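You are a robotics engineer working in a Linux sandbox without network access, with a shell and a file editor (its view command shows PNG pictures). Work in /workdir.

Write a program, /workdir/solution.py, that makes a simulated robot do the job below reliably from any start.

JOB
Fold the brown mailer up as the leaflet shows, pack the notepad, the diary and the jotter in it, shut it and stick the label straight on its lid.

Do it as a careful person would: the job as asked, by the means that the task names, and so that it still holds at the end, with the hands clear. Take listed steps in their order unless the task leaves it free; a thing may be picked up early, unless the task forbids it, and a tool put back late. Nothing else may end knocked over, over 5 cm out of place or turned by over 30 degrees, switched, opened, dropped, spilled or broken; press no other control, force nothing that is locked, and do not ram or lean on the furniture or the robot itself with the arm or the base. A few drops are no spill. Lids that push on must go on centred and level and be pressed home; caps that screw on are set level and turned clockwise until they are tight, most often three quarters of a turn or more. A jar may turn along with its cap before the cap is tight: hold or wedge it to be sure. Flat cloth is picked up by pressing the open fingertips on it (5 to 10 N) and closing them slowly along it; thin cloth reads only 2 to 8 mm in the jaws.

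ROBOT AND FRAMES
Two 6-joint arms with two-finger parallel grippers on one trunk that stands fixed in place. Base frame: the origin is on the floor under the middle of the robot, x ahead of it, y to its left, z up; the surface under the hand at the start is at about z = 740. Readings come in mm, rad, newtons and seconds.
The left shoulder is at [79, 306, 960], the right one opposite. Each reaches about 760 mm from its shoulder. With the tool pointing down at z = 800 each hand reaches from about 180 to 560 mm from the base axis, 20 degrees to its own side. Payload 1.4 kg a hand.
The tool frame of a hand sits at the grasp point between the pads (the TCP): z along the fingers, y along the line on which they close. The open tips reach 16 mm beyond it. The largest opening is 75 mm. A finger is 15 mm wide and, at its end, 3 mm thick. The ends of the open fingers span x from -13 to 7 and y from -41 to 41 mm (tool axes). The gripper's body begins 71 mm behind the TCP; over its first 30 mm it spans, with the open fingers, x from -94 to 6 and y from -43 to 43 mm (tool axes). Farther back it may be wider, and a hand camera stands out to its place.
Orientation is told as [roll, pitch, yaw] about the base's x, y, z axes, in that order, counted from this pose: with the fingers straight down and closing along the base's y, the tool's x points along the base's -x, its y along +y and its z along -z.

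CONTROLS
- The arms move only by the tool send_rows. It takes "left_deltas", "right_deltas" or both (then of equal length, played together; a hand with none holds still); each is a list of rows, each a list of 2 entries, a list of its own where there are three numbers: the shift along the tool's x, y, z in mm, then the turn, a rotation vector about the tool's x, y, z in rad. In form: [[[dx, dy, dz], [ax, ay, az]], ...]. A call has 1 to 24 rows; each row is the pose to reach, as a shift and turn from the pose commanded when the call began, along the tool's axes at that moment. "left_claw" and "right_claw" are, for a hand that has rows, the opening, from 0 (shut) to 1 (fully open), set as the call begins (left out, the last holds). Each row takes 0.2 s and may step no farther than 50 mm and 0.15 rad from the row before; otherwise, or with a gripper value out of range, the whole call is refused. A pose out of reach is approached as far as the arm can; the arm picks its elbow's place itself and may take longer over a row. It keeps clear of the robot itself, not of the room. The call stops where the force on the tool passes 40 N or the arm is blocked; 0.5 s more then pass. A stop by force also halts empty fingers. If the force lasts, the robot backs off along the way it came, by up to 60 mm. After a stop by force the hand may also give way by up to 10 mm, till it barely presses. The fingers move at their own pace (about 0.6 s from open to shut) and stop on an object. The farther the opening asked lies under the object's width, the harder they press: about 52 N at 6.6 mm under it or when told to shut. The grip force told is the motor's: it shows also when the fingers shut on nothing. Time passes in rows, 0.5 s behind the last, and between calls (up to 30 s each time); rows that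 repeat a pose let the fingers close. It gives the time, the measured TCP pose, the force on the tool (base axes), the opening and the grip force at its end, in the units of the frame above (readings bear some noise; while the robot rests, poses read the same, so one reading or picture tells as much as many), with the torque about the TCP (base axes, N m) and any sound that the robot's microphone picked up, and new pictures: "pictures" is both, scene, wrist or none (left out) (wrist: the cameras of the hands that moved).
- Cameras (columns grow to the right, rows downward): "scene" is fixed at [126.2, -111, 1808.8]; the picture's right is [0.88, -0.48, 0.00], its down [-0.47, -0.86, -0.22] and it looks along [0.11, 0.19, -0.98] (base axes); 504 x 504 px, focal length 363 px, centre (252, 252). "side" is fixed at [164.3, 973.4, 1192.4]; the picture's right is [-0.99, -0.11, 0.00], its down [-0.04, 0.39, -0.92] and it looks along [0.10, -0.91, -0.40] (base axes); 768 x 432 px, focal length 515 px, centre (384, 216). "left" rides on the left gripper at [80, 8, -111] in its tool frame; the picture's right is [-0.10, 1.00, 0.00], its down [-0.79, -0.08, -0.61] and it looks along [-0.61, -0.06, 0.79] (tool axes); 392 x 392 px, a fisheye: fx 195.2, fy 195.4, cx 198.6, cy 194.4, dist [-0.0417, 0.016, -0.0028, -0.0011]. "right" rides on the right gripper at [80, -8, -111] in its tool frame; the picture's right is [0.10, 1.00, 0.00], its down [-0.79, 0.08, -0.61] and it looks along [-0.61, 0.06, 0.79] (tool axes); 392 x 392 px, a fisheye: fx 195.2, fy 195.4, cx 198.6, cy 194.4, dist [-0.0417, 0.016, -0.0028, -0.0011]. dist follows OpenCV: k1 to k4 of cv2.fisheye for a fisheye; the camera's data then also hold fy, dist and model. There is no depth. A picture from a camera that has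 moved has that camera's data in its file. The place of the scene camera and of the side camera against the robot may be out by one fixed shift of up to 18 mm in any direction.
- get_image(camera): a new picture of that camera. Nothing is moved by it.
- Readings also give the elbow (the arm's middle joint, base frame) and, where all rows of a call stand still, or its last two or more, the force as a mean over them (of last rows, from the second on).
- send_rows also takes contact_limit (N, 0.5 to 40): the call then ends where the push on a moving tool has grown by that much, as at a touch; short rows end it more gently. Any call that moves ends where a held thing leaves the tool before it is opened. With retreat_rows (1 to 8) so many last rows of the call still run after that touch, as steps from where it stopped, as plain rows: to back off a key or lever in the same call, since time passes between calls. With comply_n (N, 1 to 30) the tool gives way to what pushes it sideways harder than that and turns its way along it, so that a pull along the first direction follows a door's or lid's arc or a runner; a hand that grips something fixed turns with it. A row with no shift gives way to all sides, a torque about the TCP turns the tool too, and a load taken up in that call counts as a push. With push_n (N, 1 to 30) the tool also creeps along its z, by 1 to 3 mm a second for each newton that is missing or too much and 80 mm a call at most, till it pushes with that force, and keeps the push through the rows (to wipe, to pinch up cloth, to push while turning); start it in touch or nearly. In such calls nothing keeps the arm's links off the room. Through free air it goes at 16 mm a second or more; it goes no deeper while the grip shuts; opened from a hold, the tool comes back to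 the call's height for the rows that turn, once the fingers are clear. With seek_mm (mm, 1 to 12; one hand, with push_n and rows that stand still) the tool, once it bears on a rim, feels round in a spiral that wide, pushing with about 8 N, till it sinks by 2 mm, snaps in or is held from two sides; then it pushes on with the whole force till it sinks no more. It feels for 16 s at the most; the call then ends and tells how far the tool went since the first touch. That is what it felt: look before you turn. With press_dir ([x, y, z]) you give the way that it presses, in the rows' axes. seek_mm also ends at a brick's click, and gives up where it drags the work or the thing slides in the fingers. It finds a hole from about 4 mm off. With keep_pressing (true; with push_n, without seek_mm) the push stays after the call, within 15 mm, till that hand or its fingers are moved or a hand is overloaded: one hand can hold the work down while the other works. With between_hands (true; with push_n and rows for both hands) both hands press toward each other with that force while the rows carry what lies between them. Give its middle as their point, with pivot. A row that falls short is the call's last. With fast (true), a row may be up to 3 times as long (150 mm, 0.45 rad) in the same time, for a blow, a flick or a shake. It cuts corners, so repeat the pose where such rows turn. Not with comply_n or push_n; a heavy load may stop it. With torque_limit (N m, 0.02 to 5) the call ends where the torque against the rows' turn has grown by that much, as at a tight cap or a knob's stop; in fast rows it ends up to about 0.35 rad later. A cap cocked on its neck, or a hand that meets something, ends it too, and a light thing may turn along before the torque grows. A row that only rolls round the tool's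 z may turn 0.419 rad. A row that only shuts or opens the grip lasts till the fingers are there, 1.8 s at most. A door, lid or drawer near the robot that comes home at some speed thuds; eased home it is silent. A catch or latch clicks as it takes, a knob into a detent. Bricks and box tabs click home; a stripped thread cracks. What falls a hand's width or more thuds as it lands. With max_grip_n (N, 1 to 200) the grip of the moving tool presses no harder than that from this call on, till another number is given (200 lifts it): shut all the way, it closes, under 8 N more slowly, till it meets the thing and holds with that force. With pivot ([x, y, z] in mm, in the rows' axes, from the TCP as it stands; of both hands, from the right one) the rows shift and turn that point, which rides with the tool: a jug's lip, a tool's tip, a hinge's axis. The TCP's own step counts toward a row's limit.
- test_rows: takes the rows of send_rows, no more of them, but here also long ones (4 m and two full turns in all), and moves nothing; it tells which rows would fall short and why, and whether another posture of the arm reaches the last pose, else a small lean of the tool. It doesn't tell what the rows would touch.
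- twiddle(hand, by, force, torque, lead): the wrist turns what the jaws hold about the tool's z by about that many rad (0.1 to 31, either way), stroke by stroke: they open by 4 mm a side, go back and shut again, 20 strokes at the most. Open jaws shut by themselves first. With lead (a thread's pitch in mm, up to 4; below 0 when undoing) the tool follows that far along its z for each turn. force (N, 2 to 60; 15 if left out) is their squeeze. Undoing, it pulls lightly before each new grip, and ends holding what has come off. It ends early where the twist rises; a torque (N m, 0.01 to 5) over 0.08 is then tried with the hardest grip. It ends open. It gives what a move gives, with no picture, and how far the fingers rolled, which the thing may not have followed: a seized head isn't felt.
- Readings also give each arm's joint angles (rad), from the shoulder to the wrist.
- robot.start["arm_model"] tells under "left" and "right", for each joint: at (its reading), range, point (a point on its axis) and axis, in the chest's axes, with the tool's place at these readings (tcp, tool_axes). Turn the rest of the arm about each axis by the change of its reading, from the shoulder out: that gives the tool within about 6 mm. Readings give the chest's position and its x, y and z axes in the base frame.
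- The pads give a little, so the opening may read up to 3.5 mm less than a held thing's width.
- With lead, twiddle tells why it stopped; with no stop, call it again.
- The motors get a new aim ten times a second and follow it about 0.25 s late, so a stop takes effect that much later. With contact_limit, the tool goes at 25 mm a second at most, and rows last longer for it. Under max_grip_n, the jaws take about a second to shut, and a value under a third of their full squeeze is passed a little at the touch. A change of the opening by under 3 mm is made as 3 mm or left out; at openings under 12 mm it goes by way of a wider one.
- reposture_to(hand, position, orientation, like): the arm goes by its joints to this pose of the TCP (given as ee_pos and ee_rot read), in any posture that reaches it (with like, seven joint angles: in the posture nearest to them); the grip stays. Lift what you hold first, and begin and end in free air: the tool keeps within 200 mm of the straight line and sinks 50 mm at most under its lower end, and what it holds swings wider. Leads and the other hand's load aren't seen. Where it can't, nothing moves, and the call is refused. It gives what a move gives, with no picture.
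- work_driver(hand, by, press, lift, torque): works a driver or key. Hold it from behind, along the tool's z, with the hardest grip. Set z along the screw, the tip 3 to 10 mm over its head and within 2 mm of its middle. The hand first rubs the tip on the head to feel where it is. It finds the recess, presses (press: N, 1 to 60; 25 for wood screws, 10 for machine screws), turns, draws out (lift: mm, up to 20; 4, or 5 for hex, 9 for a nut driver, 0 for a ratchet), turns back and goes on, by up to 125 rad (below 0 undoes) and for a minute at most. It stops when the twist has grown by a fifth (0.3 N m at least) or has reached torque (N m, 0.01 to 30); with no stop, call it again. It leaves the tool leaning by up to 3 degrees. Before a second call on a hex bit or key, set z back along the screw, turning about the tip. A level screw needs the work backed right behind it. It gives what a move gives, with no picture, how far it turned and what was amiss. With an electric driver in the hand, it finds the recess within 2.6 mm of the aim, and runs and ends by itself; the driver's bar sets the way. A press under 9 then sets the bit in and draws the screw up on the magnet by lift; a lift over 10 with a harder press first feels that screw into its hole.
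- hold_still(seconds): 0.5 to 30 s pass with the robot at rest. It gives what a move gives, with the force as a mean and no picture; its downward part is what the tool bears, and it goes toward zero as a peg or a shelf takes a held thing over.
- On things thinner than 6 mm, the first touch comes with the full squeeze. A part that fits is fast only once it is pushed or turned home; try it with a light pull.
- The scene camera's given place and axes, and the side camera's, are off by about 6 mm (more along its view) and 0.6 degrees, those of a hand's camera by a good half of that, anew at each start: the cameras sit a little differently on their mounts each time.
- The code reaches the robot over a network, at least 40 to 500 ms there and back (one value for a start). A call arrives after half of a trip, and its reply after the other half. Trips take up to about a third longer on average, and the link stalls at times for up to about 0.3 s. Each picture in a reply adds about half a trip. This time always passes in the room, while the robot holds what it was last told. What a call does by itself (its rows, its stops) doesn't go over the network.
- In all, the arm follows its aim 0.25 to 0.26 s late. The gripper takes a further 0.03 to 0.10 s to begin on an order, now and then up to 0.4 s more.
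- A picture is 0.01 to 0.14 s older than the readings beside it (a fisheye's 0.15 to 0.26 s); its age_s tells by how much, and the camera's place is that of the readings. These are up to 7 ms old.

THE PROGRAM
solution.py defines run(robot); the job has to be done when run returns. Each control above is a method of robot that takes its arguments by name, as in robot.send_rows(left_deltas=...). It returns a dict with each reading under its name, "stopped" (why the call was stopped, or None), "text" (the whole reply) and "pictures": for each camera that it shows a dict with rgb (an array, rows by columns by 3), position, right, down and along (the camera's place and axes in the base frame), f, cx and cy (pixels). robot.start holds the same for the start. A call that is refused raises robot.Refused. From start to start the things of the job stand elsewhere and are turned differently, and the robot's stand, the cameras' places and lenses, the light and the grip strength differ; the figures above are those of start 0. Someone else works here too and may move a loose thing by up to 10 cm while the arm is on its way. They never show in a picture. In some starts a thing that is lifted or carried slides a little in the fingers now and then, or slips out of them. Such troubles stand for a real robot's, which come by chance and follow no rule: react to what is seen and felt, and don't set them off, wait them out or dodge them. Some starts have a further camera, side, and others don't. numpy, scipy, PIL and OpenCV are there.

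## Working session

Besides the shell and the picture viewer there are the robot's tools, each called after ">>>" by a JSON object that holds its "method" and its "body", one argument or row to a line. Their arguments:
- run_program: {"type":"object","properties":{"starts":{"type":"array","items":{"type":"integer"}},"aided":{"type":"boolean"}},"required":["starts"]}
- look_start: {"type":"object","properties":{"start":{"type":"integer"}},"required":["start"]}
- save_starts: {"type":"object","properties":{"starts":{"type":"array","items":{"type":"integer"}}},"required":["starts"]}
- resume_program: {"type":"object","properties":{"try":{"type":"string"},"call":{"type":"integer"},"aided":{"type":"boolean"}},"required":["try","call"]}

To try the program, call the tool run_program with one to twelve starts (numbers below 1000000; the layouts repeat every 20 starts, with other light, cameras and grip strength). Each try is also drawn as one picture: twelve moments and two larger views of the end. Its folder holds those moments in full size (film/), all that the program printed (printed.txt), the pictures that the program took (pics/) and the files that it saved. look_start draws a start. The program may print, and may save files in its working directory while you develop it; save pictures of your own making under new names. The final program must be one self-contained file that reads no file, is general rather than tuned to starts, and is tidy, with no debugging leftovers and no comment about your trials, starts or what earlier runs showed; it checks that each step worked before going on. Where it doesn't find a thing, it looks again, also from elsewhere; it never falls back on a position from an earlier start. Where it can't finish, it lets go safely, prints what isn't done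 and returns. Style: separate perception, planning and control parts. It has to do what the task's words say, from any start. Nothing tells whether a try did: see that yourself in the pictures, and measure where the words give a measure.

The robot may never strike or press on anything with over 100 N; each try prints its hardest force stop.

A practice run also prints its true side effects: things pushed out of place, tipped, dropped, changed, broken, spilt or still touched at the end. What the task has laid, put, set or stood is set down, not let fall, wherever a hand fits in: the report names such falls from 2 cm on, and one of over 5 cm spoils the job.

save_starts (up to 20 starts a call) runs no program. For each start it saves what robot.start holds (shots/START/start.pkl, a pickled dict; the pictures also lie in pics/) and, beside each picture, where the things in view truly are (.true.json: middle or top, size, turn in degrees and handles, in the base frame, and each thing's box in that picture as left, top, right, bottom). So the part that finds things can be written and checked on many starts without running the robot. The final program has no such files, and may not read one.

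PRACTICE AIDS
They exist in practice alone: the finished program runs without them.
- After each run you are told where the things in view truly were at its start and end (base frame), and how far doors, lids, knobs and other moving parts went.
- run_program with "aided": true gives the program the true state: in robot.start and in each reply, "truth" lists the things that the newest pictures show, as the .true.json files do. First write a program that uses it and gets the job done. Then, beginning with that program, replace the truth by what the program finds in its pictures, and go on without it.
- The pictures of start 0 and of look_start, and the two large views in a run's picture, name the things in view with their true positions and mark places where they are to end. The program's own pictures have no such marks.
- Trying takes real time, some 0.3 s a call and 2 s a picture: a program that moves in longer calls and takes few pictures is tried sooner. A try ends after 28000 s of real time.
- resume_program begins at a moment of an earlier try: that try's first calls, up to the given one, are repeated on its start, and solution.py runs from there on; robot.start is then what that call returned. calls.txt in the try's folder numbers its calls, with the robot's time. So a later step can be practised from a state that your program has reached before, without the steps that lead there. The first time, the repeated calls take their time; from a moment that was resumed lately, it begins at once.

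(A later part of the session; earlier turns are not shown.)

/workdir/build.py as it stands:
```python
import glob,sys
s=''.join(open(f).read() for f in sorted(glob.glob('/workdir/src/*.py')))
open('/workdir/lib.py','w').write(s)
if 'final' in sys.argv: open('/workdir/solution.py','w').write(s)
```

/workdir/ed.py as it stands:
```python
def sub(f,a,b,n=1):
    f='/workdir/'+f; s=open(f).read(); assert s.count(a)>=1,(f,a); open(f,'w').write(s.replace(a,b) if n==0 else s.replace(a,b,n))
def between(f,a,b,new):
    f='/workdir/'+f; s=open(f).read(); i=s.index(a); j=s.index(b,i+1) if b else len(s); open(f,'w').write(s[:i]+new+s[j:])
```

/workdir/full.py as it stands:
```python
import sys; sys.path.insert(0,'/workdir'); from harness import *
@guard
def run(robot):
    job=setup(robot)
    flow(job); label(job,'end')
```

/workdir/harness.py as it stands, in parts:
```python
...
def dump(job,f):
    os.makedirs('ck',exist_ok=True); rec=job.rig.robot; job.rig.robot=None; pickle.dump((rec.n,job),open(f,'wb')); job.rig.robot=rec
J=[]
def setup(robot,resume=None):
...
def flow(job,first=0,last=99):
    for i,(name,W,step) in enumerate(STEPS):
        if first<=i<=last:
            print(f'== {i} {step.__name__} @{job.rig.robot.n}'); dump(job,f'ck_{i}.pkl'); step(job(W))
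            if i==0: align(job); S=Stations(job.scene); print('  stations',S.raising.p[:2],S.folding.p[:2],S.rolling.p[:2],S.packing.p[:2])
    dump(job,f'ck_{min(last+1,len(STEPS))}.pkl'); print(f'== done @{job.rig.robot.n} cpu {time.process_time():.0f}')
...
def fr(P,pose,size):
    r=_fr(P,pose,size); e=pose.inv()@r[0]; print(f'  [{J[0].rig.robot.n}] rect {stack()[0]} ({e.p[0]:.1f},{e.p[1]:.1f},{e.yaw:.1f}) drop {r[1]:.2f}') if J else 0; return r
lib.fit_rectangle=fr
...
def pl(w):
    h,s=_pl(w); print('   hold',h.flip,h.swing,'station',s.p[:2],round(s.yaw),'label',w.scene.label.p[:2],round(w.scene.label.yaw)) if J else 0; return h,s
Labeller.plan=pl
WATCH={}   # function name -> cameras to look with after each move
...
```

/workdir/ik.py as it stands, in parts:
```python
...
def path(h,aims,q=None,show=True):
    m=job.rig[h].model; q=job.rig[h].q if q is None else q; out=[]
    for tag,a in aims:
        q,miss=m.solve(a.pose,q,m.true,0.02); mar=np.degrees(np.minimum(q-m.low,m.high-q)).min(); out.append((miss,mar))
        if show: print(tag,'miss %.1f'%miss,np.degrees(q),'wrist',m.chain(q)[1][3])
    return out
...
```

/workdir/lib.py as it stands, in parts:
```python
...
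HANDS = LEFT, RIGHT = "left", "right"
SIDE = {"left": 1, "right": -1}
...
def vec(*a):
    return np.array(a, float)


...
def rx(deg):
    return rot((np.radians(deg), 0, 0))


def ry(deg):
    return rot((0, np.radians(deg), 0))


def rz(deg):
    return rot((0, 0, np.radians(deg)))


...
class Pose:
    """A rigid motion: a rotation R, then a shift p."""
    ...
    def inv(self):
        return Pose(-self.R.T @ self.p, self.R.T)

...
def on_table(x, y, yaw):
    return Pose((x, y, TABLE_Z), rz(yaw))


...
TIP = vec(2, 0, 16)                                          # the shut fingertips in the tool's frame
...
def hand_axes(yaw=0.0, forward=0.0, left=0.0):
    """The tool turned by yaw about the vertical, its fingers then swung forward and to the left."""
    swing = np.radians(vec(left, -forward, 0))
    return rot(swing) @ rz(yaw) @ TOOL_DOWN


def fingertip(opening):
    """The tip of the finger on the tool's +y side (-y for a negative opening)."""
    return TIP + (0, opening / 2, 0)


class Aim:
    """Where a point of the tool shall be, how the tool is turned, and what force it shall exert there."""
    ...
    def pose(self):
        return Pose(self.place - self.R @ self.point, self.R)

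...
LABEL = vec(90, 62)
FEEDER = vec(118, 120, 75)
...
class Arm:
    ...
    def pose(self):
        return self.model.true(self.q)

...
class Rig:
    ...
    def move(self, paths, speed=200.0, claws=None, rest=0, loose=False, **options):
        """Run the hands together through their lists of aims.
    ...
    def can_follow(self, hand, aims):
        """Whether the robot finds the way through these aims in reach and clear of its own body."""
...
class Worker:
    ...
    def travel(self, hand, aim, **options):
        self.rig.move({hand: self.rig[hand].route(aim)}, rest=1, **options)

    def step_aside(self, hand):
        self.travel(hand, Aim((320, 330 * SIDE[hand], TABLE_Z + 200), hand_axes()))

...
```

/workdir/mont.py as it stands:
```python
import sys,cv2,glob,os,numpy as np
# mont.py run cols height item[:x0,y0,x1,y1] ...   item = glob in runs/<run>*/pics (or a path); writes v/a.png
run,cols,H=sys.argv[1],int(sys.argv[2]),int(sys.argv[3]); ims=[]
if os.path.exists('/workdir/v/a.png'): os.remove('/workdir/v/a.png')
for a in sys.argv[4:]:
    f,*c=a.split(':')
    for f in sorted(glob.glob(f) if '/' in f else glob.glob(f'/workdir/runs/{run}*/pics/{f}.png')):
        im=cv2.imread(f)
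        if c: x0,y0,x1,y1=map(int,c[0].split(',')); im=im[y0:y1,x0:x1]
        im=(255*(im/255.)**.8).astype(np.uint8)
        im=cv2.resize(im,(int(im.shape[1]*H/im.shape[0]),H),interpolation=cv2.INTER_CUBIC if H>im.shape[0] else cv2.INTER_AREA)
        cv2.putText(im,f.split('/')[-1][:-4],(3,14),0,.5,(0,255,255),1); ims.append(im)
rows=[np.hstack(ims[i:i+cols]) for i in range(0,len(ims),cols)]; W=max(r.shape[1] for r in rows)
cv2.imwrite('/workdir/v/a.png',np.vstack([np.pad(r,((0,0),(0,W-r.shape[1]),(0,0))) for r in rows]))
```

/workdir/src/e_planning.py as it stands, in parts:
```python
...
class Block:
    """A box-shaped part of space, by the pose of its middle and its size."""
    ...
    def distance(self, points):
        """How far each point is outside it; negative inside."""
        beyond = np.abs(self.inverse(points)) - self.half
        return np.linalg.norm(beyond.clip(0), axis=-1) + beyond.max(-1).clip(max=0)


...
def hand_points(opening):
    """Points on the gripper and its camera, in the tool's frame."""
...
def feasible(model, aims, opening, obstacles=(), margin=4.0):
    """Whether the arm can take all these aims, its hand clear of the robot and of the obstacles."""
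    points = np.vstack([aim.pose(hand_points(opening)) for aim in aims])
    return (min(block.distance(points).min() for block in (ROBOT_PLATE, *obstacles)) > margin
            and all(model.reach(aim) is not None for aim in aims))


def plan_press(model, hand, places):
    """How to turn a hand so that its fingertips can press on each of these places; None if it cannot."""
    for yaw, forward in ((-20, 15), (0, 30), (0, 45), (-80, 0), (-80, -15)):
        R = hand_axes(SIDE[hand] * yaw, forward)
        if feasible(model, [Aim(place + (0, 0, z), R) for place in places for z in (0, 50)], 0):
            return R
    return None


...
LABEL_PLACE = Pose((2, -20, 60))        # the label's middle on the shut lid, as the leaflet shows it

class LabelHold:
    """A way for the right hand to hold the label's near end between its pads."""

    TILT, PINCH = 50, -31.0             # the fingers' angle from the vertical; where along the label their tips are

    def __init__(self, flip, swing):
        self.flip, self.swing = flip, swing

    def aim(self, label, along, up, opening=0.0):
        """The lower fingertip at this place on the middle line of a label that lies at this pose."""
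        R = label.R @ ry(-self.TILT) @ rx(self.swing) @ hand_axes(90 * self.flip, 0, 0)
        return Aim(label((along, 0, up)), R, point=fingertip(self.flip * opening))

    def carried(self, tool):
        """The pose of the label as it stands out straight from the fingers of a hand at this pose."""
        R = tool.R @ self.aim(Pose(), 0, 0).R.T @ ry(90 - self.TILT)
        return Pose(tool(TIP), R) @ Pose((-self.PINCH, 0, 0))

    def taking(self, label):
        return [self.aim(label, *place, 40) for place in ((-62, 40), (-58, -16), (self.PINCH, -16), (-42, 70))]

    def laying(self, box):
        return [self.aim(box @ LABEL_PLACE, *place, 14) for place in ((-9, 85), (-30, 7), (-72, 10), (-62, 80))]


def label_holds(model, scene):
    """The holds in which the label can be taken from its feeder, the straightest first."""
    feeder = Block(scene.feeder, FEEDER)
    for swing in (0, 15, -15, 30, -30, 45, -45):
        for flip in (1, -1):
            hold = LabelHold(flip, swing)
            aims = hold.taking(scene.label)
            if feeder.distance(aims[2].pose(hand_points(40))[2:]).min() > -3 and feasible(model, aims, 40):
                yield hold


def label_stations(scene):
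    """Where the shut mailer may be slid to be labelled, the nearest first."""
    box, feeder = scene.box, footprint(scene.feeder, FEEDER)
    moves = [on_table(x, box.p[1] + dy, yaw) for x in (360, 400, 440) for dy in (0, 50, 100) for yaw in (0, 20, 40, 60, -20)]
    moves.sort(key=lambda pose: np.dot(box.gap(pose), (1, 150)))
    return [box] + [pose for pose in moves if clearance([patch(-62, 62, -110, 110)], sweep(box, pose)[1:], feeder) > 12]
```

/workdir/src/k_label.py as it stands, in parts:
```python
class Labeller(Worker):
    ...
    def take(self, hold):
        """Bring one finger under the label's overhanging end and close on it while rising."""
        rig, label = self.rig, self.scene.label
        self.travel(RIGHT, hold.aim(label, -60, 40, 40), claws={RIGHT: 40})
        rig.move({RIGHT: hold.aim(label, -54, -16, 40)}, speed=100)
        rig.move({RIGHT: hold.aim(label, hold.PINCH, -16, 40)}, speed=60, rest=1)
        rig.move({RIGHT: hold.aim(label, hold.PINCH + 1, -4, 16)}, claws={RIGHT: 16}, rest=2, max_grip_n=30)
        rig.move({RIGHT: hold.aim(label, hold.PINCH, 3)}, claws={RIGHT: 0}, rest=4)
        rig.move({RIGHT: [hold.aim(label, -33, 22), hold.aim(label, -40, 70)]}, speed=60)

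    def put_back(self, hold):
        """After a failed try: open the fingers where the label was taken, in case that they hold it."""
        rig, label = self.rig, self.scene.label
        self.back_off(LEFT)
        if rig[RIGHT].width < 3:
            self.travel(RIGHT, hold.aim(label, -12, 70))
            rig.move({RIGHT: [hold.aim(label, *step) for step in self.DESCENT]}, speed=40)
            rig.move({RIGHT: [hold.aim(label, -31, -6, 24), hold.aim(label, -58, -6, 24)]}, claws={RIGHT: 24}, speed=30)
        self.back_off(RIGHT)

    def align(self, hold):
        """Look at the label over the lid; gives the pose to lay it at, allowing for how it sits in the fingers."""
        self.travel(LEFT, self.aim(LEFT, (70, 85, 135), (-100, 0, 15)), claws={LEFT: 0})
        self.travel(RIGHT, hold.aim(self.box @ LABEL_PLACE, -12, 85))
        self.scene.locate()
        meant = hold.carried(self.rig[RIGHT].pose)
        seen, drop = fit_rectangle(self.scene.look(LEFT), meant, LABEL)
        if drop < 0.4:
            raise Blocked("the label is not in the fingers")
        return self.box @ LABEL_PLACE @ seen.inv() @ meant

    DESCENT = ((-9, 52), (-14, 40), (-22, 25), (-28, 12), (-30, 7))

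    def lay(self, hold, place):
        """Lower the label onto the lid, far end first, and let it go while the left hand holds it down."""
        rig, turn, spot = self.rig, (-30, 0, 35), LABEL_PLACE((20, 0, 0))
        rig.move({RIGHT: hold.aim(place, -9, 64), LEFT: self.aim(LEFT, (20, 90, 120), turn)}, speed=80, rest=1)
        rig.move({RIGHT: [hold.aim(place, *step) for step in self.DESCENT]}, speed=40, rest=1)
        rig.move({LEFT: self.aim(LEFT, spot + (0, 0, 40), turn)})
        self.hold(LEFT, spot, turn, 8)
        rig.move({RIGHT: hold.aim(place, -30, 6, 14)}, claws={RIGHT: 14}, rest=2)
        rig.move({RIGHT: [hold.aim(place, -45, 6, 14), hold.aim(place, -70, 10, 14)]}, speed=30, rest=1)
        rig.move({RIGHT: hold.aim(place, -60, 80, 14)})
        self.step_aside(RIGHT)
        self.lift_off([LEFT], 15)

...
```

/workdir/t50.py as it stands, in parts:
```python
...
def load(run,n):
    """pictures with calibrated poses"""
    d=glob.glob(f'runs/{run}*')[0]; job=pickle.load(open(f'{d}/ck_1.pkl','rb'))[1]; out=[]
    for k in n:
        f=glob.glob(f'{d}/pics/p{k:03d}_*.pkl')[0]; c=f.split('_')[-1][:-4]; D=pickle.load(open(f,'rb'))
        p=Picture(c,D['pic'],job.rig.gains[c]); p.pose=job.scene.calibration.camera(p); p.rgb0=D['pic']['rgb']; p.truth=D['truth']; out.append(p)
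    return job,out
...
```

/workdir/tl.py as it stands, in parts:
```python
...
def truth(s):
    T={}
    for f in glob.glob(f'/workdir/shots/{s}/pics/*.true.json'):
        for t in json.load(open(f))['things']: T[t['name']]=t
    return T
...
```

```bash
cd /workdir && cat > /tmp/e.py <<'EOF'
import sys; sys.path.insert(0,'/workdir')
from ed import *
sub('src/e_planning.py','''    for yaw, forward in ((-20, 15), (0, 30), (0, 45), (-80, 0), (-80, -15)):
        R = hand_axes(SIDE[hand] * yaw, forward)
''','''    for yaw, forward, inward in ((0, 5, 10), (0, 25, 10), (0, 45, 5), (-80, 0, 15), (-80, -15, 15)):
        R = hand_axes(SIDE[hand] * yaw, forward, -SIDE[hand] * inward)
''')
EOF
python3 /tmp/e.py; python3 build.py; python3 -c "
import tl,pickle
L={k:(tl.truth(k)['label']['centre'],tl.truth(k)['label']['yaw']+90) for k in range(20)}
print({k:(round(c[0]),round(c[1]),round(y)) for k,(c,y) in L.items()}); pickle.dump(L,open('labels.pkl','wb'))"
cat > solution.py <<'EOF'
import sys; sys.path.insert(0,'/workdir'); from harness import *
@guard
def run(robot):
    job=setup(robot); rig=job.rig; sc=job.scene; w=job(Labeller); m=rig[R].model
    for h in HANDS: w.step_aside(h)
    LB=pickle.load(open('/workdir/labels.pkl','rb'))
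    for k,(c,y) in sorted(LB.items(),key=lambda a:a[1][0][0]):
        if c[0]>360: break
        sc.label=Pose((*c[:2],815),rz(y)); F=Block(sc.feeder,FEEDER)
        for tilt in (50,35):
            LabelHold.TILT=tilt; o=[]
            for sw in (0,15,-15,30,-30,45,-45,60,-60):
                for fl in (1,-1):
                    h=LabelHold(fl,sw); A=h.taking(sc.label); d=F.distance(A[2].pose(hand_points(40))[2:]).min()
                    if feasible(m,A,40): o.append(f"{sw}{'+-'[fl<0]}"+('' if rig.can_follow(R,A) else 'x')+(f'({d:.0f})' if d<-3 else ''))
            print(k,round(c[0]),tilt,' '.join(o))
    for tilt in (50,35):
      LabelHold.TILT=tilt
      for x,yaw in ((350,0),(380,0),(400,0),(440,0),(360,20)):
        o=[]
        for sw in (0,15,-15,30,-30,45,-45,60,-60):
            for fl in (1,-1):
                A=LabelHold(fl,sw).laying(on_table(x,0,yaw))
                if feasible(m,A,14): o.append(f"{sw}{'+-'[fl<0]}"+('' if rig.can_follow(R,A) else 'x'))
        print('lay',tilt,x,yaw,' '.join(o))
EOF
```

```text
{0: (294, -278, 17), 1: (449, -439, -21), 2: (423, -355, -21), 3: (245, -223, 35), 4: (559, -234, -19), 5: (294, -288, -23), 6: (406, -203, -5), 7: (347, -341, 33), 8: (554, -349, -4), 9: (440, -356, 27), 10: (357, -345, -36), 11: (398, -483, 34), 12: (361, -398, -30), 13: (386, -309, 20), 14: (404, -226, -7), 15: (506, -268, 2), 16: (398, -449, 28), 17: (421, -219, -7), 18: (604, -322, 31), 19: (333, -298, 20)}
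```

>>> {"method": "run_program", "body": {
  "starts": [3],
  "aided": true
}}

```text
start 3: the program ran to its end; ended at 38 s after 125 calls; force stops 0; side effects: none; picture: runs/126_start3/film.png
truly, at the start (base frame, mm): brown mailer middle [353.0, 103.0, 741.0], turned -89.0 degrees; notepad middle [314.0, 564.0, 748.0], turned 166.0 degrees; brown mailer inside top [357.0, 104.0, 743.0], turned -89.0 degrees; diary middle [454.0, 553.0, 748.0], turned -152.0 degrees; jotter middle [511.0, 375.0, 748.0], turned 42.0 degrees; label middle [245.0, -223.0, 815.0], turned -55.0 degrees; brown mailer right front ear middle [269.0, -29.0, 741.0], turned to -0.0 degrees (shut 90.0, open 0.0); brown mailer front wall middle [265.0, 102.0, 741.0], turned to 0.0 degrees (shut 90.0, open 0.0); brown mailer right outer wall middle [356.0, -34.0, 741.0], turned to -0.0 degrees (shut 90.0, open 0.0); brown mailer right wall top middle [356.0, -66.0, 741.0], turned to 0.0 degrees (shut 90.0, open 0.0); brown mailer right inner wall middle [357.0, -98.0, 741.0], turned to 0.0 degrees (shut 90.0, open 0.0); brown mailer right back ear middle [442.0, -26.0, 741.0], turned to 0.0 degrees (shut 90.0, open 0.0); brown mailer left inner wall middle [350.0, 305.0, 741.0], turned to 0.0 degrees (shut 90.0, open 0.0); brown mailer back wall middle [441.0, 105.0, 741.0], turned to -0.0 degrees (shut 90.0, open 0.0); label feeder middle [276.0, -201.0, 777.0], turned -55.0 degrees; brown mailer left wall top middle [350.0, 273.0, 741.0], turned to 0.0 degrees (shut 90.0, open 0.0)
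truly, at the end (base frame, mm): brown mailer middle [353.0, 103.0, 741.0], turned -89.0 degrees; notepad middle [314.0, 564.0, 748.0], turned 166.0 degrees; brown mailer inside top [357.0, 104.0, 743.0], turned -89.0 degrees; diary middle [454.0, 553.0, 748.0], turned -152.0 degrees; jotter middle [511.0, 375.0, 748.0], turned 42.0 degrees; label middle [245.0, -223.0, 815.0], turned -55.0 degrees; brown mailer left inner wall middle [350.0, 305.0, 741.0], turned to 0.0 degrees (shut 90.0, open 0.0); brown mailer left wall top middle [350.0, 273.0, 741.0], turned to 0.0 degrees (shut 90.0, open 0.0); label feeder middle [276.0, -201.0, 777.0], turned -55.0 degrees; brown mailer left outer wall middle [351.0, 241.0, 741.0], turned to -0.0 degrees (shut 90.0, open 0.0); brown mailer left front ear middle [264.0, 233.0, 741.0], turned to -0.0 degrees (shut 90.0, open 0.0); brown mailer left back ear middle [438.0, 236.0, 741.0], turned to 0.0 degrees (shut 90.0, open 0.0); brown mailer left lid wing middle [527.0, 225.0, 741.0], turned to 0.0 degrees (shut 90.0, open 0.0); brown mailer front wall middle [265.0, 102.0, 741.0], turned to 0.0 degrees (shut 90.0, open 0.0); brown mailer right inner wall middle [357.0, -98.0, 741.0], turned to 0.0 degrees (shut 90.0, open 0.0); brown mailer back wall middle [441.0, 105.0, 741.0], turned to -0.0 degrees (shut 90.0, open 0.0)
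truly, parts that move: brown mailer right front ear turns from 90 (shut) to 0 (open) degrees: -0 at the start, -0 to -0 on the way, -0 at the end; brown mailer front wall turns from 90 (shut) to 0 (open) degrees: 0 at the start, 0 to 0 on the way, 0 at the end; brown mailer right outer wall turns from 90 (shut) to 0 (open) degrees: -0 at the start, -0 to -0 on the way, -0 at the end; brown mailer right wall top turns from 90 (shut) to 0 (open) degrees: 0 at the start, 0 to 0 on the way, 0 at the end; brown mailer right inner wall turns from 90 (shut) to 0 (open) degrees: 0 at the start, 0 to 0 on the way, 0 at the end; brown mailer right back ear turns from 90 (shut) to 0 (open) degrees: 0 at the start, 0 to 0 on the way, 0 at the end; brown mailer left inner wall turns from 90 (shut) to 0 (open) degrees: 0 at the start, 0 to 0 on the way, 0 at the end; brown mailer back wall turns from 90 (shut) to 0 (open) degrees: -0 at the start, -0 to -0 on the way, -0 at the end
```

```bash
cd /workdir && ./lg 126
```

```text
#### 126_start3
3 245 50 45-x 60-(-3)
3 245 35 45- 60-(-8)
0 294 50 30-x 45- 60-(-3)
0 294 35 15-x 30- 45- 60-(-8)
5 294 50 -30+ -45+
5 294 35 0+x -15+ -30+ -45+
19 333 50 15- 30- 45-
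19 333 35 0- 15- 30- 45- -45+ 60-(-8) -60+(-8)
7 347 50 0- 15- 30-
7 347 35 0- 15- -15- 30-
10 357 50 0+ -15+ -30+ -45+
10 357 35 0+ -15+ -30+ -45+ 60-(-8)
lay 50 350 0 0+ -15+ -30+
lay 50 380 0 0+ 15+ -15+ 30+ -30+
lay 50 400 0 0+ 15+ -15+ 30+ 30- -30+ 45+ 45- 60-
lay 50 440 0 0+ 15+ -15+ 30+ 30- -30+ 45+ 45- 60+ 60-
lay 50 360 20 0+ 0- -15+ -30+ 45- 60-
lay 35 350 0 0+ 15+ -15+ 30+ -30+ 45+
lay 35 380 0 0+ 15+ -15+ 30+ -30+ 45+ 45- 60+ 60-
lay 35 400 0 0+ 15+ -15+ 30+ -30+ 45+ 45- 60+ 60-
lay 35 440 0 0+ 15+ -15+ 30+ 30- -30+ 45+ 45- 60+ 60-
lay 35 360 20 0+ 0- 15+ 15- -15+ 30+ 30- -30+ 45+ 45- -45+ 60+ 60-
END
```

```bash
cd /workdir && cat > /tmp/e.py <<'EOF'
import sys; sys.path.insert(0,'/workdir')
from ed import *
between('src/e_planning.py','class LabelHold','def label_stations','''class LabelHold:
    """A way for the right hand to hold the label's near end between its pads.

    The pads' plane is tilted from the vertical; within it the fingers are swung sideways, either finger below.
    """

    PINCH = -31.0           # where the fingertips are, along the label from its middle

    def __init__(self, tilt, swing, flip):
        self.tilt, self.swing, self.flip = tilt, swing, flip
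        length, slope = LABEL[0] / 2 - self.PINCH, np.radians(90 - tilt)
        self.landing = vec(LABEL[0] / 2 + 3 - length * np.cos(slope), 3 + length * np.sin(slope))

    def aim(self, label, along, up, opening=0.0):
        """The lower fingertip at this place on the middle line of a label that lies at this pose."""
        R = label.R @ ry(-self.tilt) @ rx(self.swing) @ hand_axes(90 * self.flip)
        return Aim(label((along, 0, up)), R, point=fingertip(self.flip * opening))

    def over(self, label, height):
        """The label's far end this high over where it is to land."""
        return self.aim(label, *self.landing + (0, height))

    def descent(self, label):
        return [self.aim(label, *place) for place in np.linspace(self.landing, (self.PINCH + 1, 7), 4)]

    def carried(self, tool):
        """The pose of the label as it stands out straight from the fingers of a hand at this pose."""
        R = tool.R @ self.aim(Pose(), 0, 0).R.T @ ry(90 - self.tilt)
        return Pose(tool(TIP), R) @ Pose((-self.PINCH, 0, 0))

    def taking(self, label):
        return [self.aim(label, *place, 40) for place in ((-62, 40), (-58, -16), (self.PINCH, -16), (-42, 75))]

    def laying(self, box):
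        label = box @ LABEL_PLACE
        return [self.over(label, 33), *self.descent(label), self.aim(label, -72, 10, 14), self.aim(label, -62, 80, 14)]


def label_holds(model, scene):
    """The holds in which the label can be taken from its feeder, the flattest and straightest first."""
    feeder = Block(scene.feeder, FEEDER)
    holds = [LabelHold(tilt, swing, flip) for tilt in (50, 42, 35) for swing in range(-45, 46, 15) for flip in (1, -1)]
    for hold in sorted(holds, key=lambda hold: abs(hold.swing) - 2 * hold.tilt):
        aims = hold.taking(scene.label)
        if feeder.distance(aims[2].pose(hand_points(40))[2:]).min() > -3 and feasible(model, aims, 40):
            yield hold


''')
sub('src/k_label.py','''            self.travel(RIGHT, hold.aim(label, -12, 70))
            rig.move({RIGHT: [hold.aim(label, *step) for step in self.DESCENT]}, speed=40)
''','''            self.travel(RIGHT, hold.over(label, 20))
            rig.move({RIGHT: hold.descent(label)}, speed=40)
''')
sub('src/k_label.py','hold.aim(self.box @ LABEL_PLACE, -12, 85)','hold.over(self.box @ LABEL_PLACE, 33)')
sub('src/k_label.py','''    DESCENT = ((-9, 52), (-14, 40), (-22, 25), (-28, 12), (-30, 7))

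''','')
sub('src/k_label.py','hold.aim(place, -9, 64)','hold.over(place, 12)')
sub('src/k_label.py','[hold.aim(place, *step) for step in self.DESCENT]','hold.descent(place)')
sub('src/k_label.py','hold.aim(label, -40, 70)]','hold.aim(label, -40, hold.landing[1] + 15)]')
sub('harness.py',"h.flip,h.swing,","h.tilt,h.swing,h.flip,")
EOF
python3 /tmp/e.py; python3 build.py; cat > solution.py <<'EOF'
import sys; sys.path.insert(0,'/workdir'); from harness import *
@guard
def run(robot):
    job=setup(robot,('114_start0','11'))
    H=lib.label_holds; lib.label_holds=lambda m,s:[h for h in H(m,s) if h.tilt==35 and h.swing==45]
    WATCH['take']=WATCH['lay']=('side',)
    flow(job,11); label(job,'end')
EOF
```

```text
(no output)
```

>>> {"method": "resume_program", "body": {
  "try": "114_start0",
  "call": 422,
  "aided": true
}}

```text
start 0: the program ran to its end; ended at 752 s after 111 calls; force stops 0; side effects: none; picture: runs/127_start0/film.png
truly, at the start (base frame, mm): brown mailer middle [283.0, 55.0, 741.0], turned -73.0 degrees; notepad middle [237.0, 468.0, 748.0], turned -161.0 degrees; brown mailer inside top [287.0, 56.0, 743.0], turned -73.0 degrees; diary middle [304.0, 347.0, 748.0], turned 148.0 degrees; jotter middle [506.0, 322.0, 748.0], turned -61.0 degrees; label middle [294.0, -278.0, 815.0], turned -73.0 degrees; brown mailer front wall middle [200.0, 28.0, 741.0], turned to 0.0 degrees (shut 90.0, open 0.0); brown mailer right outer wall middle [325.0, -76.0, 741.0], turned to 0.0 degrees (shut 90.0, open 0.0); brown mailer right front ear middle [240.0, -96.0, 741.0], turned to -0.0 degrees (shut 90.0, open 0.0); brown mailer back wall middle [368.0, 81.0, 741.0], turned to -0.0 degrees (shut 90.0, open 0.0); brown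 mailer right wall top middle [335.0, -107.0, 741.0], turned to 0.0 degrees (shut 90.0, open 0.0); brown mailer right back ear middle [406.0, -44.0, 741.0], turned to 0.0 degrees (shut 90.0, open 0.0); brown mailer right inner wall middle [344.0, -138.0, 741.0], turned to 0.0 degrees (shut 90.0, open 0.0); brown mailer left inner wall middle [223.0, 247.0, 741.0], turned to 0.0 degrees (shut 90.0, open 0.0); brown mailer left back ear middle [327.0, 206.0, 741.0], turned to 0.0 degrees (shut 90.0, open 0.0); brown mailer left wall top middle [232.0, 217.0, 741.0], turned to 0.0 degrees (shut 90.0, open 0.0)
truly, at the end (base frame, mm): label middle [298.0, -285.0, 815.0], turned -75.0 degrees; brown mailer left wall top middle [404.0, 100.0, 800.0], turned to 85.9 degrees (shut 90.0, open 0.0); label feeder middle [331.0, -267.0, 777.0], turned -73.0 degrees; brown mailer left lid wing middle [404.0, 87.0, 776.0], turned to 101.8 degrees (shut 90.0, open 0.0); brown mailer left inner wall middle [404.0, 96.0, 771.0], turned to 93.3 degrees (shut 90.0, open 0.0); brown mailer left outer wall middle [404.0, 103.0, 771.0], turned to 89.5 degrees (shut 90.0, open 0.0); brown mailer lid middle [405.0, -5.0, 797.0], turned to 91.5 degrees (shut 90.0, open 0.0); brown mailer back wall middle [463.0, -5.0, 771.0], turned to 90.8 degrees (shut 90.0, open 0.0); brown mailer front wall middle [345.0, -6.0, 770.0], turned to 89.3 degrees (shut 90.0, open 0.0); brown mailer right wall top middle [405.0, -111.0, 800.0], turned to 80.6 degrees (shut 90.0, open 0.0); brown mailer right inner wall middle [405.0, -107.0, 772.0], turned to 98.6 degrees (shut 90.0, open 0.0); brown mailer right outer wall middle [405.0, -114.0, 771.0], turned to 89.6 degrees (shut 90.0, open 0.0); leaflet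 middle [758.0, -22.0, 873.0], turned -90.0 degrees
truly, parts that move: brown mailer front wall turns from 90 (shut) to 0 (open) degrees: 0 at the start, 0 to 89.3 on the way, 89.3 at the end; brown mailer right outer wall turns from 90 (shut) to 0 (open) degrees: 0 at the start, 0 to 89.6 on the way, 89.6 at the end; brown mailer right front ear turns from 90 (shut) to 0 (open) degrees: -0 at the start, -0 to -0 on the way, -0 at the end; brown mailer back wall turns from 90 (shut) to 0 (open) degrees: -0 at the start, -0 to 90.8 on the way, 90.8 at the end; brown mailer right wall top turns from 90 (shut) to 0 (open) degrees: 0 at the start, 0 to 80.6 on the way, 80.6 at the end; brown mailer right back ear turns from 90 (shut) to 0 (open) degrees: 0 at the start, 0 to 0 on the way, 0 at the end; brown mailer right inner wall turns from 90 (shut) to 0 (open) degrees: 0 at the start, 0 to 98.6 on the way, 98.6 at the end; brown mailer left inner wall turns from 90 (shut) to 0 (open) degrees: 0 at the start, 0 to 93.3 on the way, 93.3 at the end
```

```bash
cd /workdir && ./lg 127 | grep -v '^ \[[0-9]*\] \(take\|lay\|travel\|touch\|press\|lift_off\) ('
```

```text
#### 127_start0
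resumed at 422 off 0.6
== 11 stick @422
 [425] rect sight (0.7,-1.5,1.8) drop 1.31
 hold 35 45 -1 station [400. -2.] 0 label [ 292. -277.] 17
 [439] loc bring (400,-4,0) lid=92 tuck=88 THINKS lid=104 tuck=72
 [442] rect sight (0.2,-1.8,-1.4) drop 1.32
 hold 35 45 -1 station [400. -4.] 1 label [ 292. -278.] 17
 [445] travel l [0 87 129] e[-0 -0 -0] F[-0 -1 -1] w0 | r [-169 -288 114] e[-1 1 -1] F[1 2 1] w40
 [447] take l [1 87 130] e[-0 -0 -0] F[-1 -0 -2] w0 | r [-166 -285 59] e[-3 3 0] F[-2 1 3] w40
 [449] take l [1 87 130] e[-0 -0 -0] F[-0 0 -1] w0 | r [-140 -281 59] e[0 -0 -0] F[-2 1 2] w40
 [451] take l [1 87 130] e[-0 -0 -0] F[-0 0 -1] w0 | r [-141 -279 73] e[-2 2 2] F[0 -1 -4] w16
 [453] take l [1 87 130] e[-0 -0 0] F[-0 -1 -2] w0 | r [-137 -277 88] e[4 4 10] F[4 1 0] w0
 [455] take l [1 87 130] e[0 -0 1] F[0 -0 -1] w0 | r [-149 -284 155] e[0 -0 0] F[1 1 -2] w0
 [461] loc align (400,-4,0) THINKS lid=102 tuck=75
 [462] rect align (0.0,0.0,0.0) drop 0.00
 BLOCKED the label is not in the fingers align/stick
 [472] rect sight (1.4,-1.7,-1.8) drop 1.36
 hold 35 45 -1 station [399. -3.] 1 label [ 299. -277.] 16
 [475] travel l [70 97 183] e[-0 0 1] F[-1 0 -1] w0 | r [-161 -289 114] e[-0 1 -1] F[1 -0 2] w41
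 [477] take l [70 97 184] e[-0 0 1] F[-1 0 -2] w0 | r [-155 -287 58] e[-0 1 -1] F[-1 1 3] w41
 [479] take l [70 97 184] e[-0 0 1] F[-1 0 -2] w0 | r [-133 -281 58] e[0 0 -1] F[-3 -0 2] w41
 [481] take l [70 97 184] e[-0 0 1] F[0 0 -2] w0 | r [-134 -279 73] e[-2 3 2] F[1 -1 1] w16
 [483] take l [70 97 184] e[-0 0 2] F[-0 0 -1] w0 | r [-128 -278 85] e[5 3 7] F[3 0 0] w0
 [485] take l [70 97 184] e[-0 0 2] F[-1 -0 -1] w0 | r [-140 -284 155] e[1 0 0] F[0 1 -3] w0
 [491] loc align (401,-4,0) THINKS lid=100 tuck=77
 [492] rect align (0.0,0.0,0.0) drop 0.00
 BLOCKED the label is not in the fingers align/stick
 [502] rect sight (-0.2,-0.6,-1.2) drop 1.34
 hold 35 45 -1 station [399. -3.] 1 label [ 294. -280.] 17
 [505] travel l [70 99 183] e[0 1 1] F[0 -1 -1] w0 | r [-166 -290 114] e[-2 2 -1] F[1 1 2] w40
 [507] take l [70 99 183] e[0 1 1] F[0 -1 -2] w0 | r [-163 -287 59] e[-4 3 -0] F[-1 1 3] w40
 [509] take l [70 99 184] e[0 1 1] F[0 -1 -2] w0 | r [-137 -283 58] e[0 1 -1] F[-2 1 1] w41
 [511] take l [71 99 184] e[1 1 1] F[-0 -1 -1] w0 | r [-137 -281 72] e[-1 2 1] F[2 -1 -2] w16
 [513] take l [71 99 184] e[1 1 1] F[0 0 -2] w0 | r [-133 -280 84] e[4 4 6] F[2 -2 0] w0
 [515] take l [71 99 184] e[0 1 1] F[-0 0 -1] w0 | r [-145 -286 154] e[0 1 -1] F[1 0 -3] w0
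 [521] loc align (401,-4,0) THINKS lid=99 tuck=79
 [522] rect align (0.0,0.0,0.0) drop 0.00
 BLOCKED the label is not in the fingers align/stick
EXC Failed the label cannot be taken [('stick', 2102)]
 [529] at exc l [70 100 181] e[1 2 -1] F[-0 0 -1] w0 | r [-153 -326 129] e[1 0 -1] F[1 1 -2] w23
 [533] exc (401,-4,0)
END
```

```bash
cd /workdir && ls runs/127*/pics/p4[4-6]*.png | sed 's/.*\///' | tr '\n' ' '; python3 mont.py 127 4 330 'p450*side:380,30,620,270' 'p452*side:380,30,620,270' 'p454*side:380,30,620,270' 'p456*side:380,30,620,270' 'p459*scene:130,160,400,430' 'p461*right' 'p462*left' 'p471*right'
```

```text
p441_right.png p442_scene.png p446_travel_side.png p448_take_side.png p450_take_side.png p452_take_side.png p454_take_side.png p456_take_side.png p459_scene.png p460_left.png p461_right.png p462_left.png 
```

View /workdir/v/a.png

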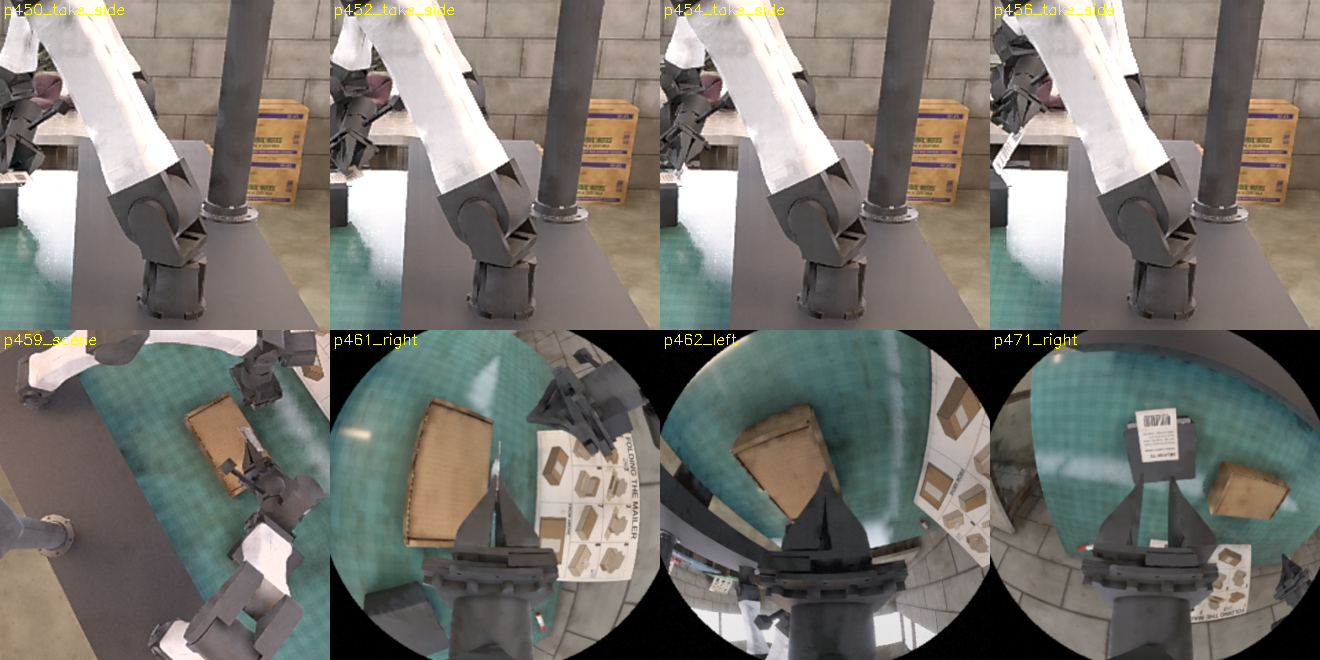

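```bash
cd /workdir && cat > /tmp/e.py <<'EOF'
import sys; sys.path.insert(0,'/workdir')
from ed import *
sub('src/k_label.py','(70, 85, 135), (-100, 0, 15)','(85, 115, 135), (80, 10, 30)')
sub('src/k_label.py','''        rig.move({RIGHT: hold.over(place, 12), LEFT: self.aim(LEFT, (20, 90, 120), turn)}, speed=80, rest=1)
''','''        self.travel(LEFT, self.aim(LEFT, (20, 90, 120), turn))
        rig.move({RIGHT: hold.over(place, 12)}, speed=80, rest=1)
''')
EOF
python3 /tmp/e.py; python3 build.py; cat > solution.py <<'EOF'
import sys; sys.path.insert(0,'/workdir'); from harness import *
@guard
def run(robot):
    job=setup(robot,('114_start0','11'))
    H=lib.label_holds; lib.label_holds=lambda m,s:[h for h in H(m,s) if h.tilt==35 and h.swing==45]
    WATCH['lay']=('side',)
    flow(job,11); label(job,'end')
EOF
```

```text
(no output)
```

>>> {"method": "resume_program", "body": {
  "try": "114_start0",
  "call": 422,
  "aided": true
}}

```text
start 0: the program ran to its end; ended at 720 s after 86 calls; force stops 0; side effects: none; picture: runs/128_start0/film.png
truly, at the start (base frame, mm): brown mailer middle [283.0, 55.0, 741.0], turned -73.0 degrees; notepad middle [237.0, 468.0, 748.0], turned -161.0 degrees; brown mailer inside top [287.0, 56.0, 743.0], turned -73.0 degrees; diary middle [304.0, 347.0, 748.0], turned 148.0 degrees; jotter middle [506.0, 322.0, 748.0], turned -61.0 degrees; label middle [294.0, -278.0, 815.0], turned -73.0 degrees; brown mailer front wall middle [200.0, 28.0, 741.0], turned to 0.0 degrees (shut 90.0, open 0.0); brown mailer right outer wall middle [325.0, -76.0, 741.0], turned to 0.0 degrees (shut 90.0, open 0.0); brown mailer right front ear middle [240.0, -96.0, 741.0], turned to -0.0 degrees (shut 90.0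, open 0.0); brown mailer back wall middle [368.0, 81.0, 741.0], turned to -0.0 degrees (shut 90.0, open 0.0); brown mailer right wall top middle [335.0, -107.0, 741.0], turned to 0.0 degrees (shut 90.0, open 0.0); brown mailer right back ear middle [406.0, -44.0, 741.0], turned to 0.0 degrees (shut 90.0, open 0.0); brown mailer right inner wall middle [344.0, -138.0, 741.0], turned to 0.0 degrees (shut 90.0, open 0.0); brown mailer left inner wall middle [223.0, 247.0, 741.0], turned to 0.0 degrees (shut 90.0, open 0.0); brown mailer left back ear middle [327.0, 206.0, 741.0], turned to 0.0 degrees (shut 90.0, open 0.0); brown mailer left wall top middle [232.0, 217.0, 741.0], turned to 0.0 degrees (shut 90.0, open 0.0)
truly, at the end (base frame, mm): brown mailer inside top [404.0, -2.0, 743.0], turned -91.0 degrees; label middle [407.0, -22.0, 799.0], turned -93.0 degrees; brown mailer lid middle [400.0, -2.0, 797.0], turned to 91.4 degrees (shut 90.0, open 0.0); brown mailer back wall middle [458.0, -3.0, 771.0], turned to 90.9 degrees (shut 90.0, open 0.0); brown mailer right wall top middle [397.0, -107.0, 800.0], turned to 81.0 degrees (shut 90.0, open 0.0); brown mailer left wall top middle [402.0, 103.0, 800.0], turned to 85.9 degrees (shut 90.0, open 0.0); brown mailer right inner wall middle [397.0, -104.0, 772.0], turned to 98.2 degrees (shut 90.0, open 0.0); brown mailer tuck flap middle [343.0, -1.0, 769.0], turned to 88.2 degrees (shut 90.0, open 0.0); brown mailer front wall middle [340.0, -1.0, 770.0], turned to 89.4 degrees (shut 90.0, open 0.0); brown mailer right outer wall middle [397.0, -111.0, 771.0], turned to 89.6 degrees (shut 90.0, open 0.0); brown mailer left lid wing middle [402.0, 90.0, 776.0], turned to 101.7 degrees (shut 90.0, open 0.0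); label feeder middle [331.0, -267.0, 777.0], turned -73.0 degrees; brown mailer left inner wall middle [402.0, 99.0, 771.0], turned to 93.3 degrees (shut 90.0, open 0.0); brown mailer left outer wall middle [402.0, 106.0, 771.0], turned to 89.5 degrees (shut 90.0, open 0.0); brown mailer left front ear middle [369.0, 104.0, 769.0], turned to 89.5 degrees (shut 90.0, open 0.0); leaflet middle [758.0, -22.0, 873.0], turned -90.0 degrees
truly, parts that move: brown mailer front wall turns from 90 (shut) to 0 (open) degrees: 0 at the start, 0 to 89.4 on the way, 89.4 at the end; brown mailer right outer wall turns from 90 (shut) to 0 (open) degrees: 0 at the start, 0 to 90.4 on the way, 89.6 at the end; brown mailer right front ear turns from 90 (shut) to 0 (open) degrees: -0 at the start, -0 to -0 on the way, -0 at the end; brown mailer back wall turns from 90 (shut) to 0 (open) degrees: -0 at the start, -0 to 90.9 on the way, 90.9 at the end; brown mailer right wall top turns from 90 (shut) to 0 (open) degrees: 0 at the start, 0 to 81 on the way, 81 at the end; brown mailer right back ear turns from 90 (shut) to 0 (open) degrees: 0 at the start, 0 to 0 on the way, 0 at the end; brown mailer right inner wall turns from 90 (shut) to 0 (open) degrees: 0 at the start, 0 to 98.6 on the way, 98.2 at the end; brown mailer left inner wall turns from 90 (shut) to 0 (open) degrees: 0 at the start, 0 to 93.3 on the way, 93.3 at the end
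```

```bash
cd /workdir && ./lg 128 | grep -v '^ \[[0-9]*\] \(take\|lay\|travel\|touch\|press\|lift_off\) ('; python3 mont.py 128 4 300 'p456*left' 'p46[24]*side:260,60,460,260' 'p47[46]*side:260,60,460,260' '*end_left'
```

```text
#### 128_start0
resumed at 422 off 0.6
== 11 stick @422
 [425] rect sight (0.3,-1.2,-1.6) drop 1.32
 hold 35 45 -1 station [400. -2.] 0 label [ 292. -277.] 16
 [439] loc bring (395,-4,-1) lid=92 tuck=88 THINKS lid=104 tuck=72
 [442] rect sight (0.4,-1.2,1.3) drop 1.34
 hold 35 45 -1 station [400. -2.] 0 label [ 292. -277.] 16
 [455] loc align (395,-4,-1) ERR(-2,1,0) THINKS lid=103 tuck=74
 [456] rect align (-8.3,-1.6,2.0) drop 0.48
 [457] travel l [18 91 118] e[-2 1 -2] F[6 -1 -0] w0 | r [6 -20 153] e[-2 -0 -6] F[-2 -2 2] w0
 [459] lay l [18 91 118] e[-2 1 -2] F[5 -1 1] w0 | r [13 -19 134] e[-1 -0 -3] F[-0 -0 1] w0
 [461] lay l [17 90 118] e[-3 0 -2] F[4 -1 -0] w0 | r [-13 -16 79] e[7 2 12] F[1 -3 7] w0
 [463] lay l [21 -20 99] e[-1 0 -1] F[-8 4 -0] w0 | r [-13 -16 79] e[7 2 12] F[0 -2 7] w0
 [465] touch l [20 -20 69] e[-2 0 0] F[1 -0 2] w0 | r [-13 -16 79] e[7 2 12] F[-1 -3 7] w0
 [467] touch l [23 -22 66] e[1 -2 9] F[-1 -1 4] w0 | r [-13 -16 79] e[7 2 12] F[-1 -2 7] w0
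 [469] press l [24 -21 65] e[0 1 -1] F[1 0 4] w0 | r [-13 -16 79] e[7 2 12] F[-0 -3 7] w0
 [471] lay l [23 -19 63] e[0 3 -2] F[-1 0 6] w0 | r [-11 -15 81] e[8 2 15] F[-3 -1 2] w14
 [473] lay l [23 -19 63] e[0 3 -2] F[-2 2 6] w0 | r [-57 -16 73] e[3 -0 3] F[2 -1 -3] w14
 [475] lay l [23 -19 63] e[0 3 -2] F[-2 1 5] w0 | r [-49 -16 141] e[0 1 1] F[-3 0 -2] w14
 [477] travel l [23 -19 63] e[0 3 -2] F[-2 1 5] w0 | r [-68 -329 197] e[-1 0 -3] F[-4 1 -2] w14
 [479] lift_off l [22 -19 74] e[-1 3 -6] F[0 1 -3] w0 | r [-68 -329 197] e[-1 -0 -3] F[-4 2 -1] w14
 [504] loc inspect (396,-1,-1) THINKS lid=103 tuck=76
 [505] rect inspect (6.4,2.2,-2.7) drop 1.00
== done @505 cpu 9
 [508] end (396,-1,-1)
 label (array([ 9., -19., 59.]), np.float64(-2.1), 2)
END
```

View /workdir/v/a.png

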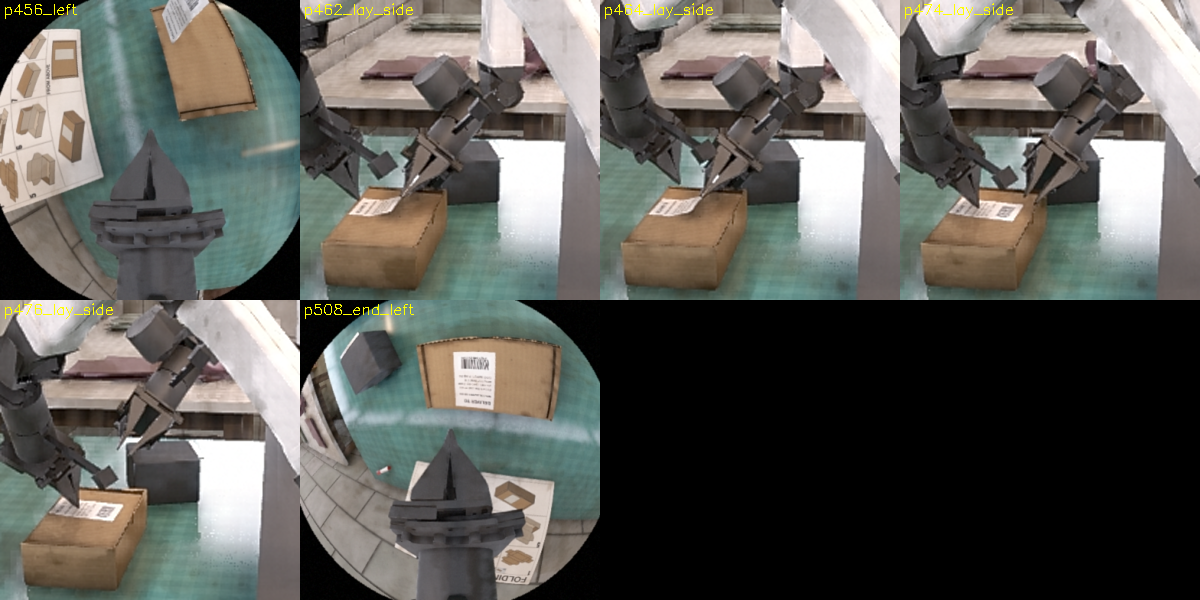

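```bash
cd /workdir && cat > /tmp/e.py <<'EOF'
import sys; sys.path.insert(0,'/workdir')
from ed import *
sub('src/k_label.py','(85, 115, 135), (80, 10, 30)','(85, 85, 140), (80, 8, 50)')
sub('harness.py',"""drop {r[1]:.2f}') if J else 0; return r""","""drop {r[1]:.2f}',*[('true',pose.inv()(J[0].offset(t['centre']))) for t in (J[0].rig.robot.T[-40:])[::-1] if t['name']=='label'][:1]) if J else 0; return r""")
EOF
python3 /tmp/e.py; python3 build.py; cp full.py solution.py
```

```text
(no output)
```

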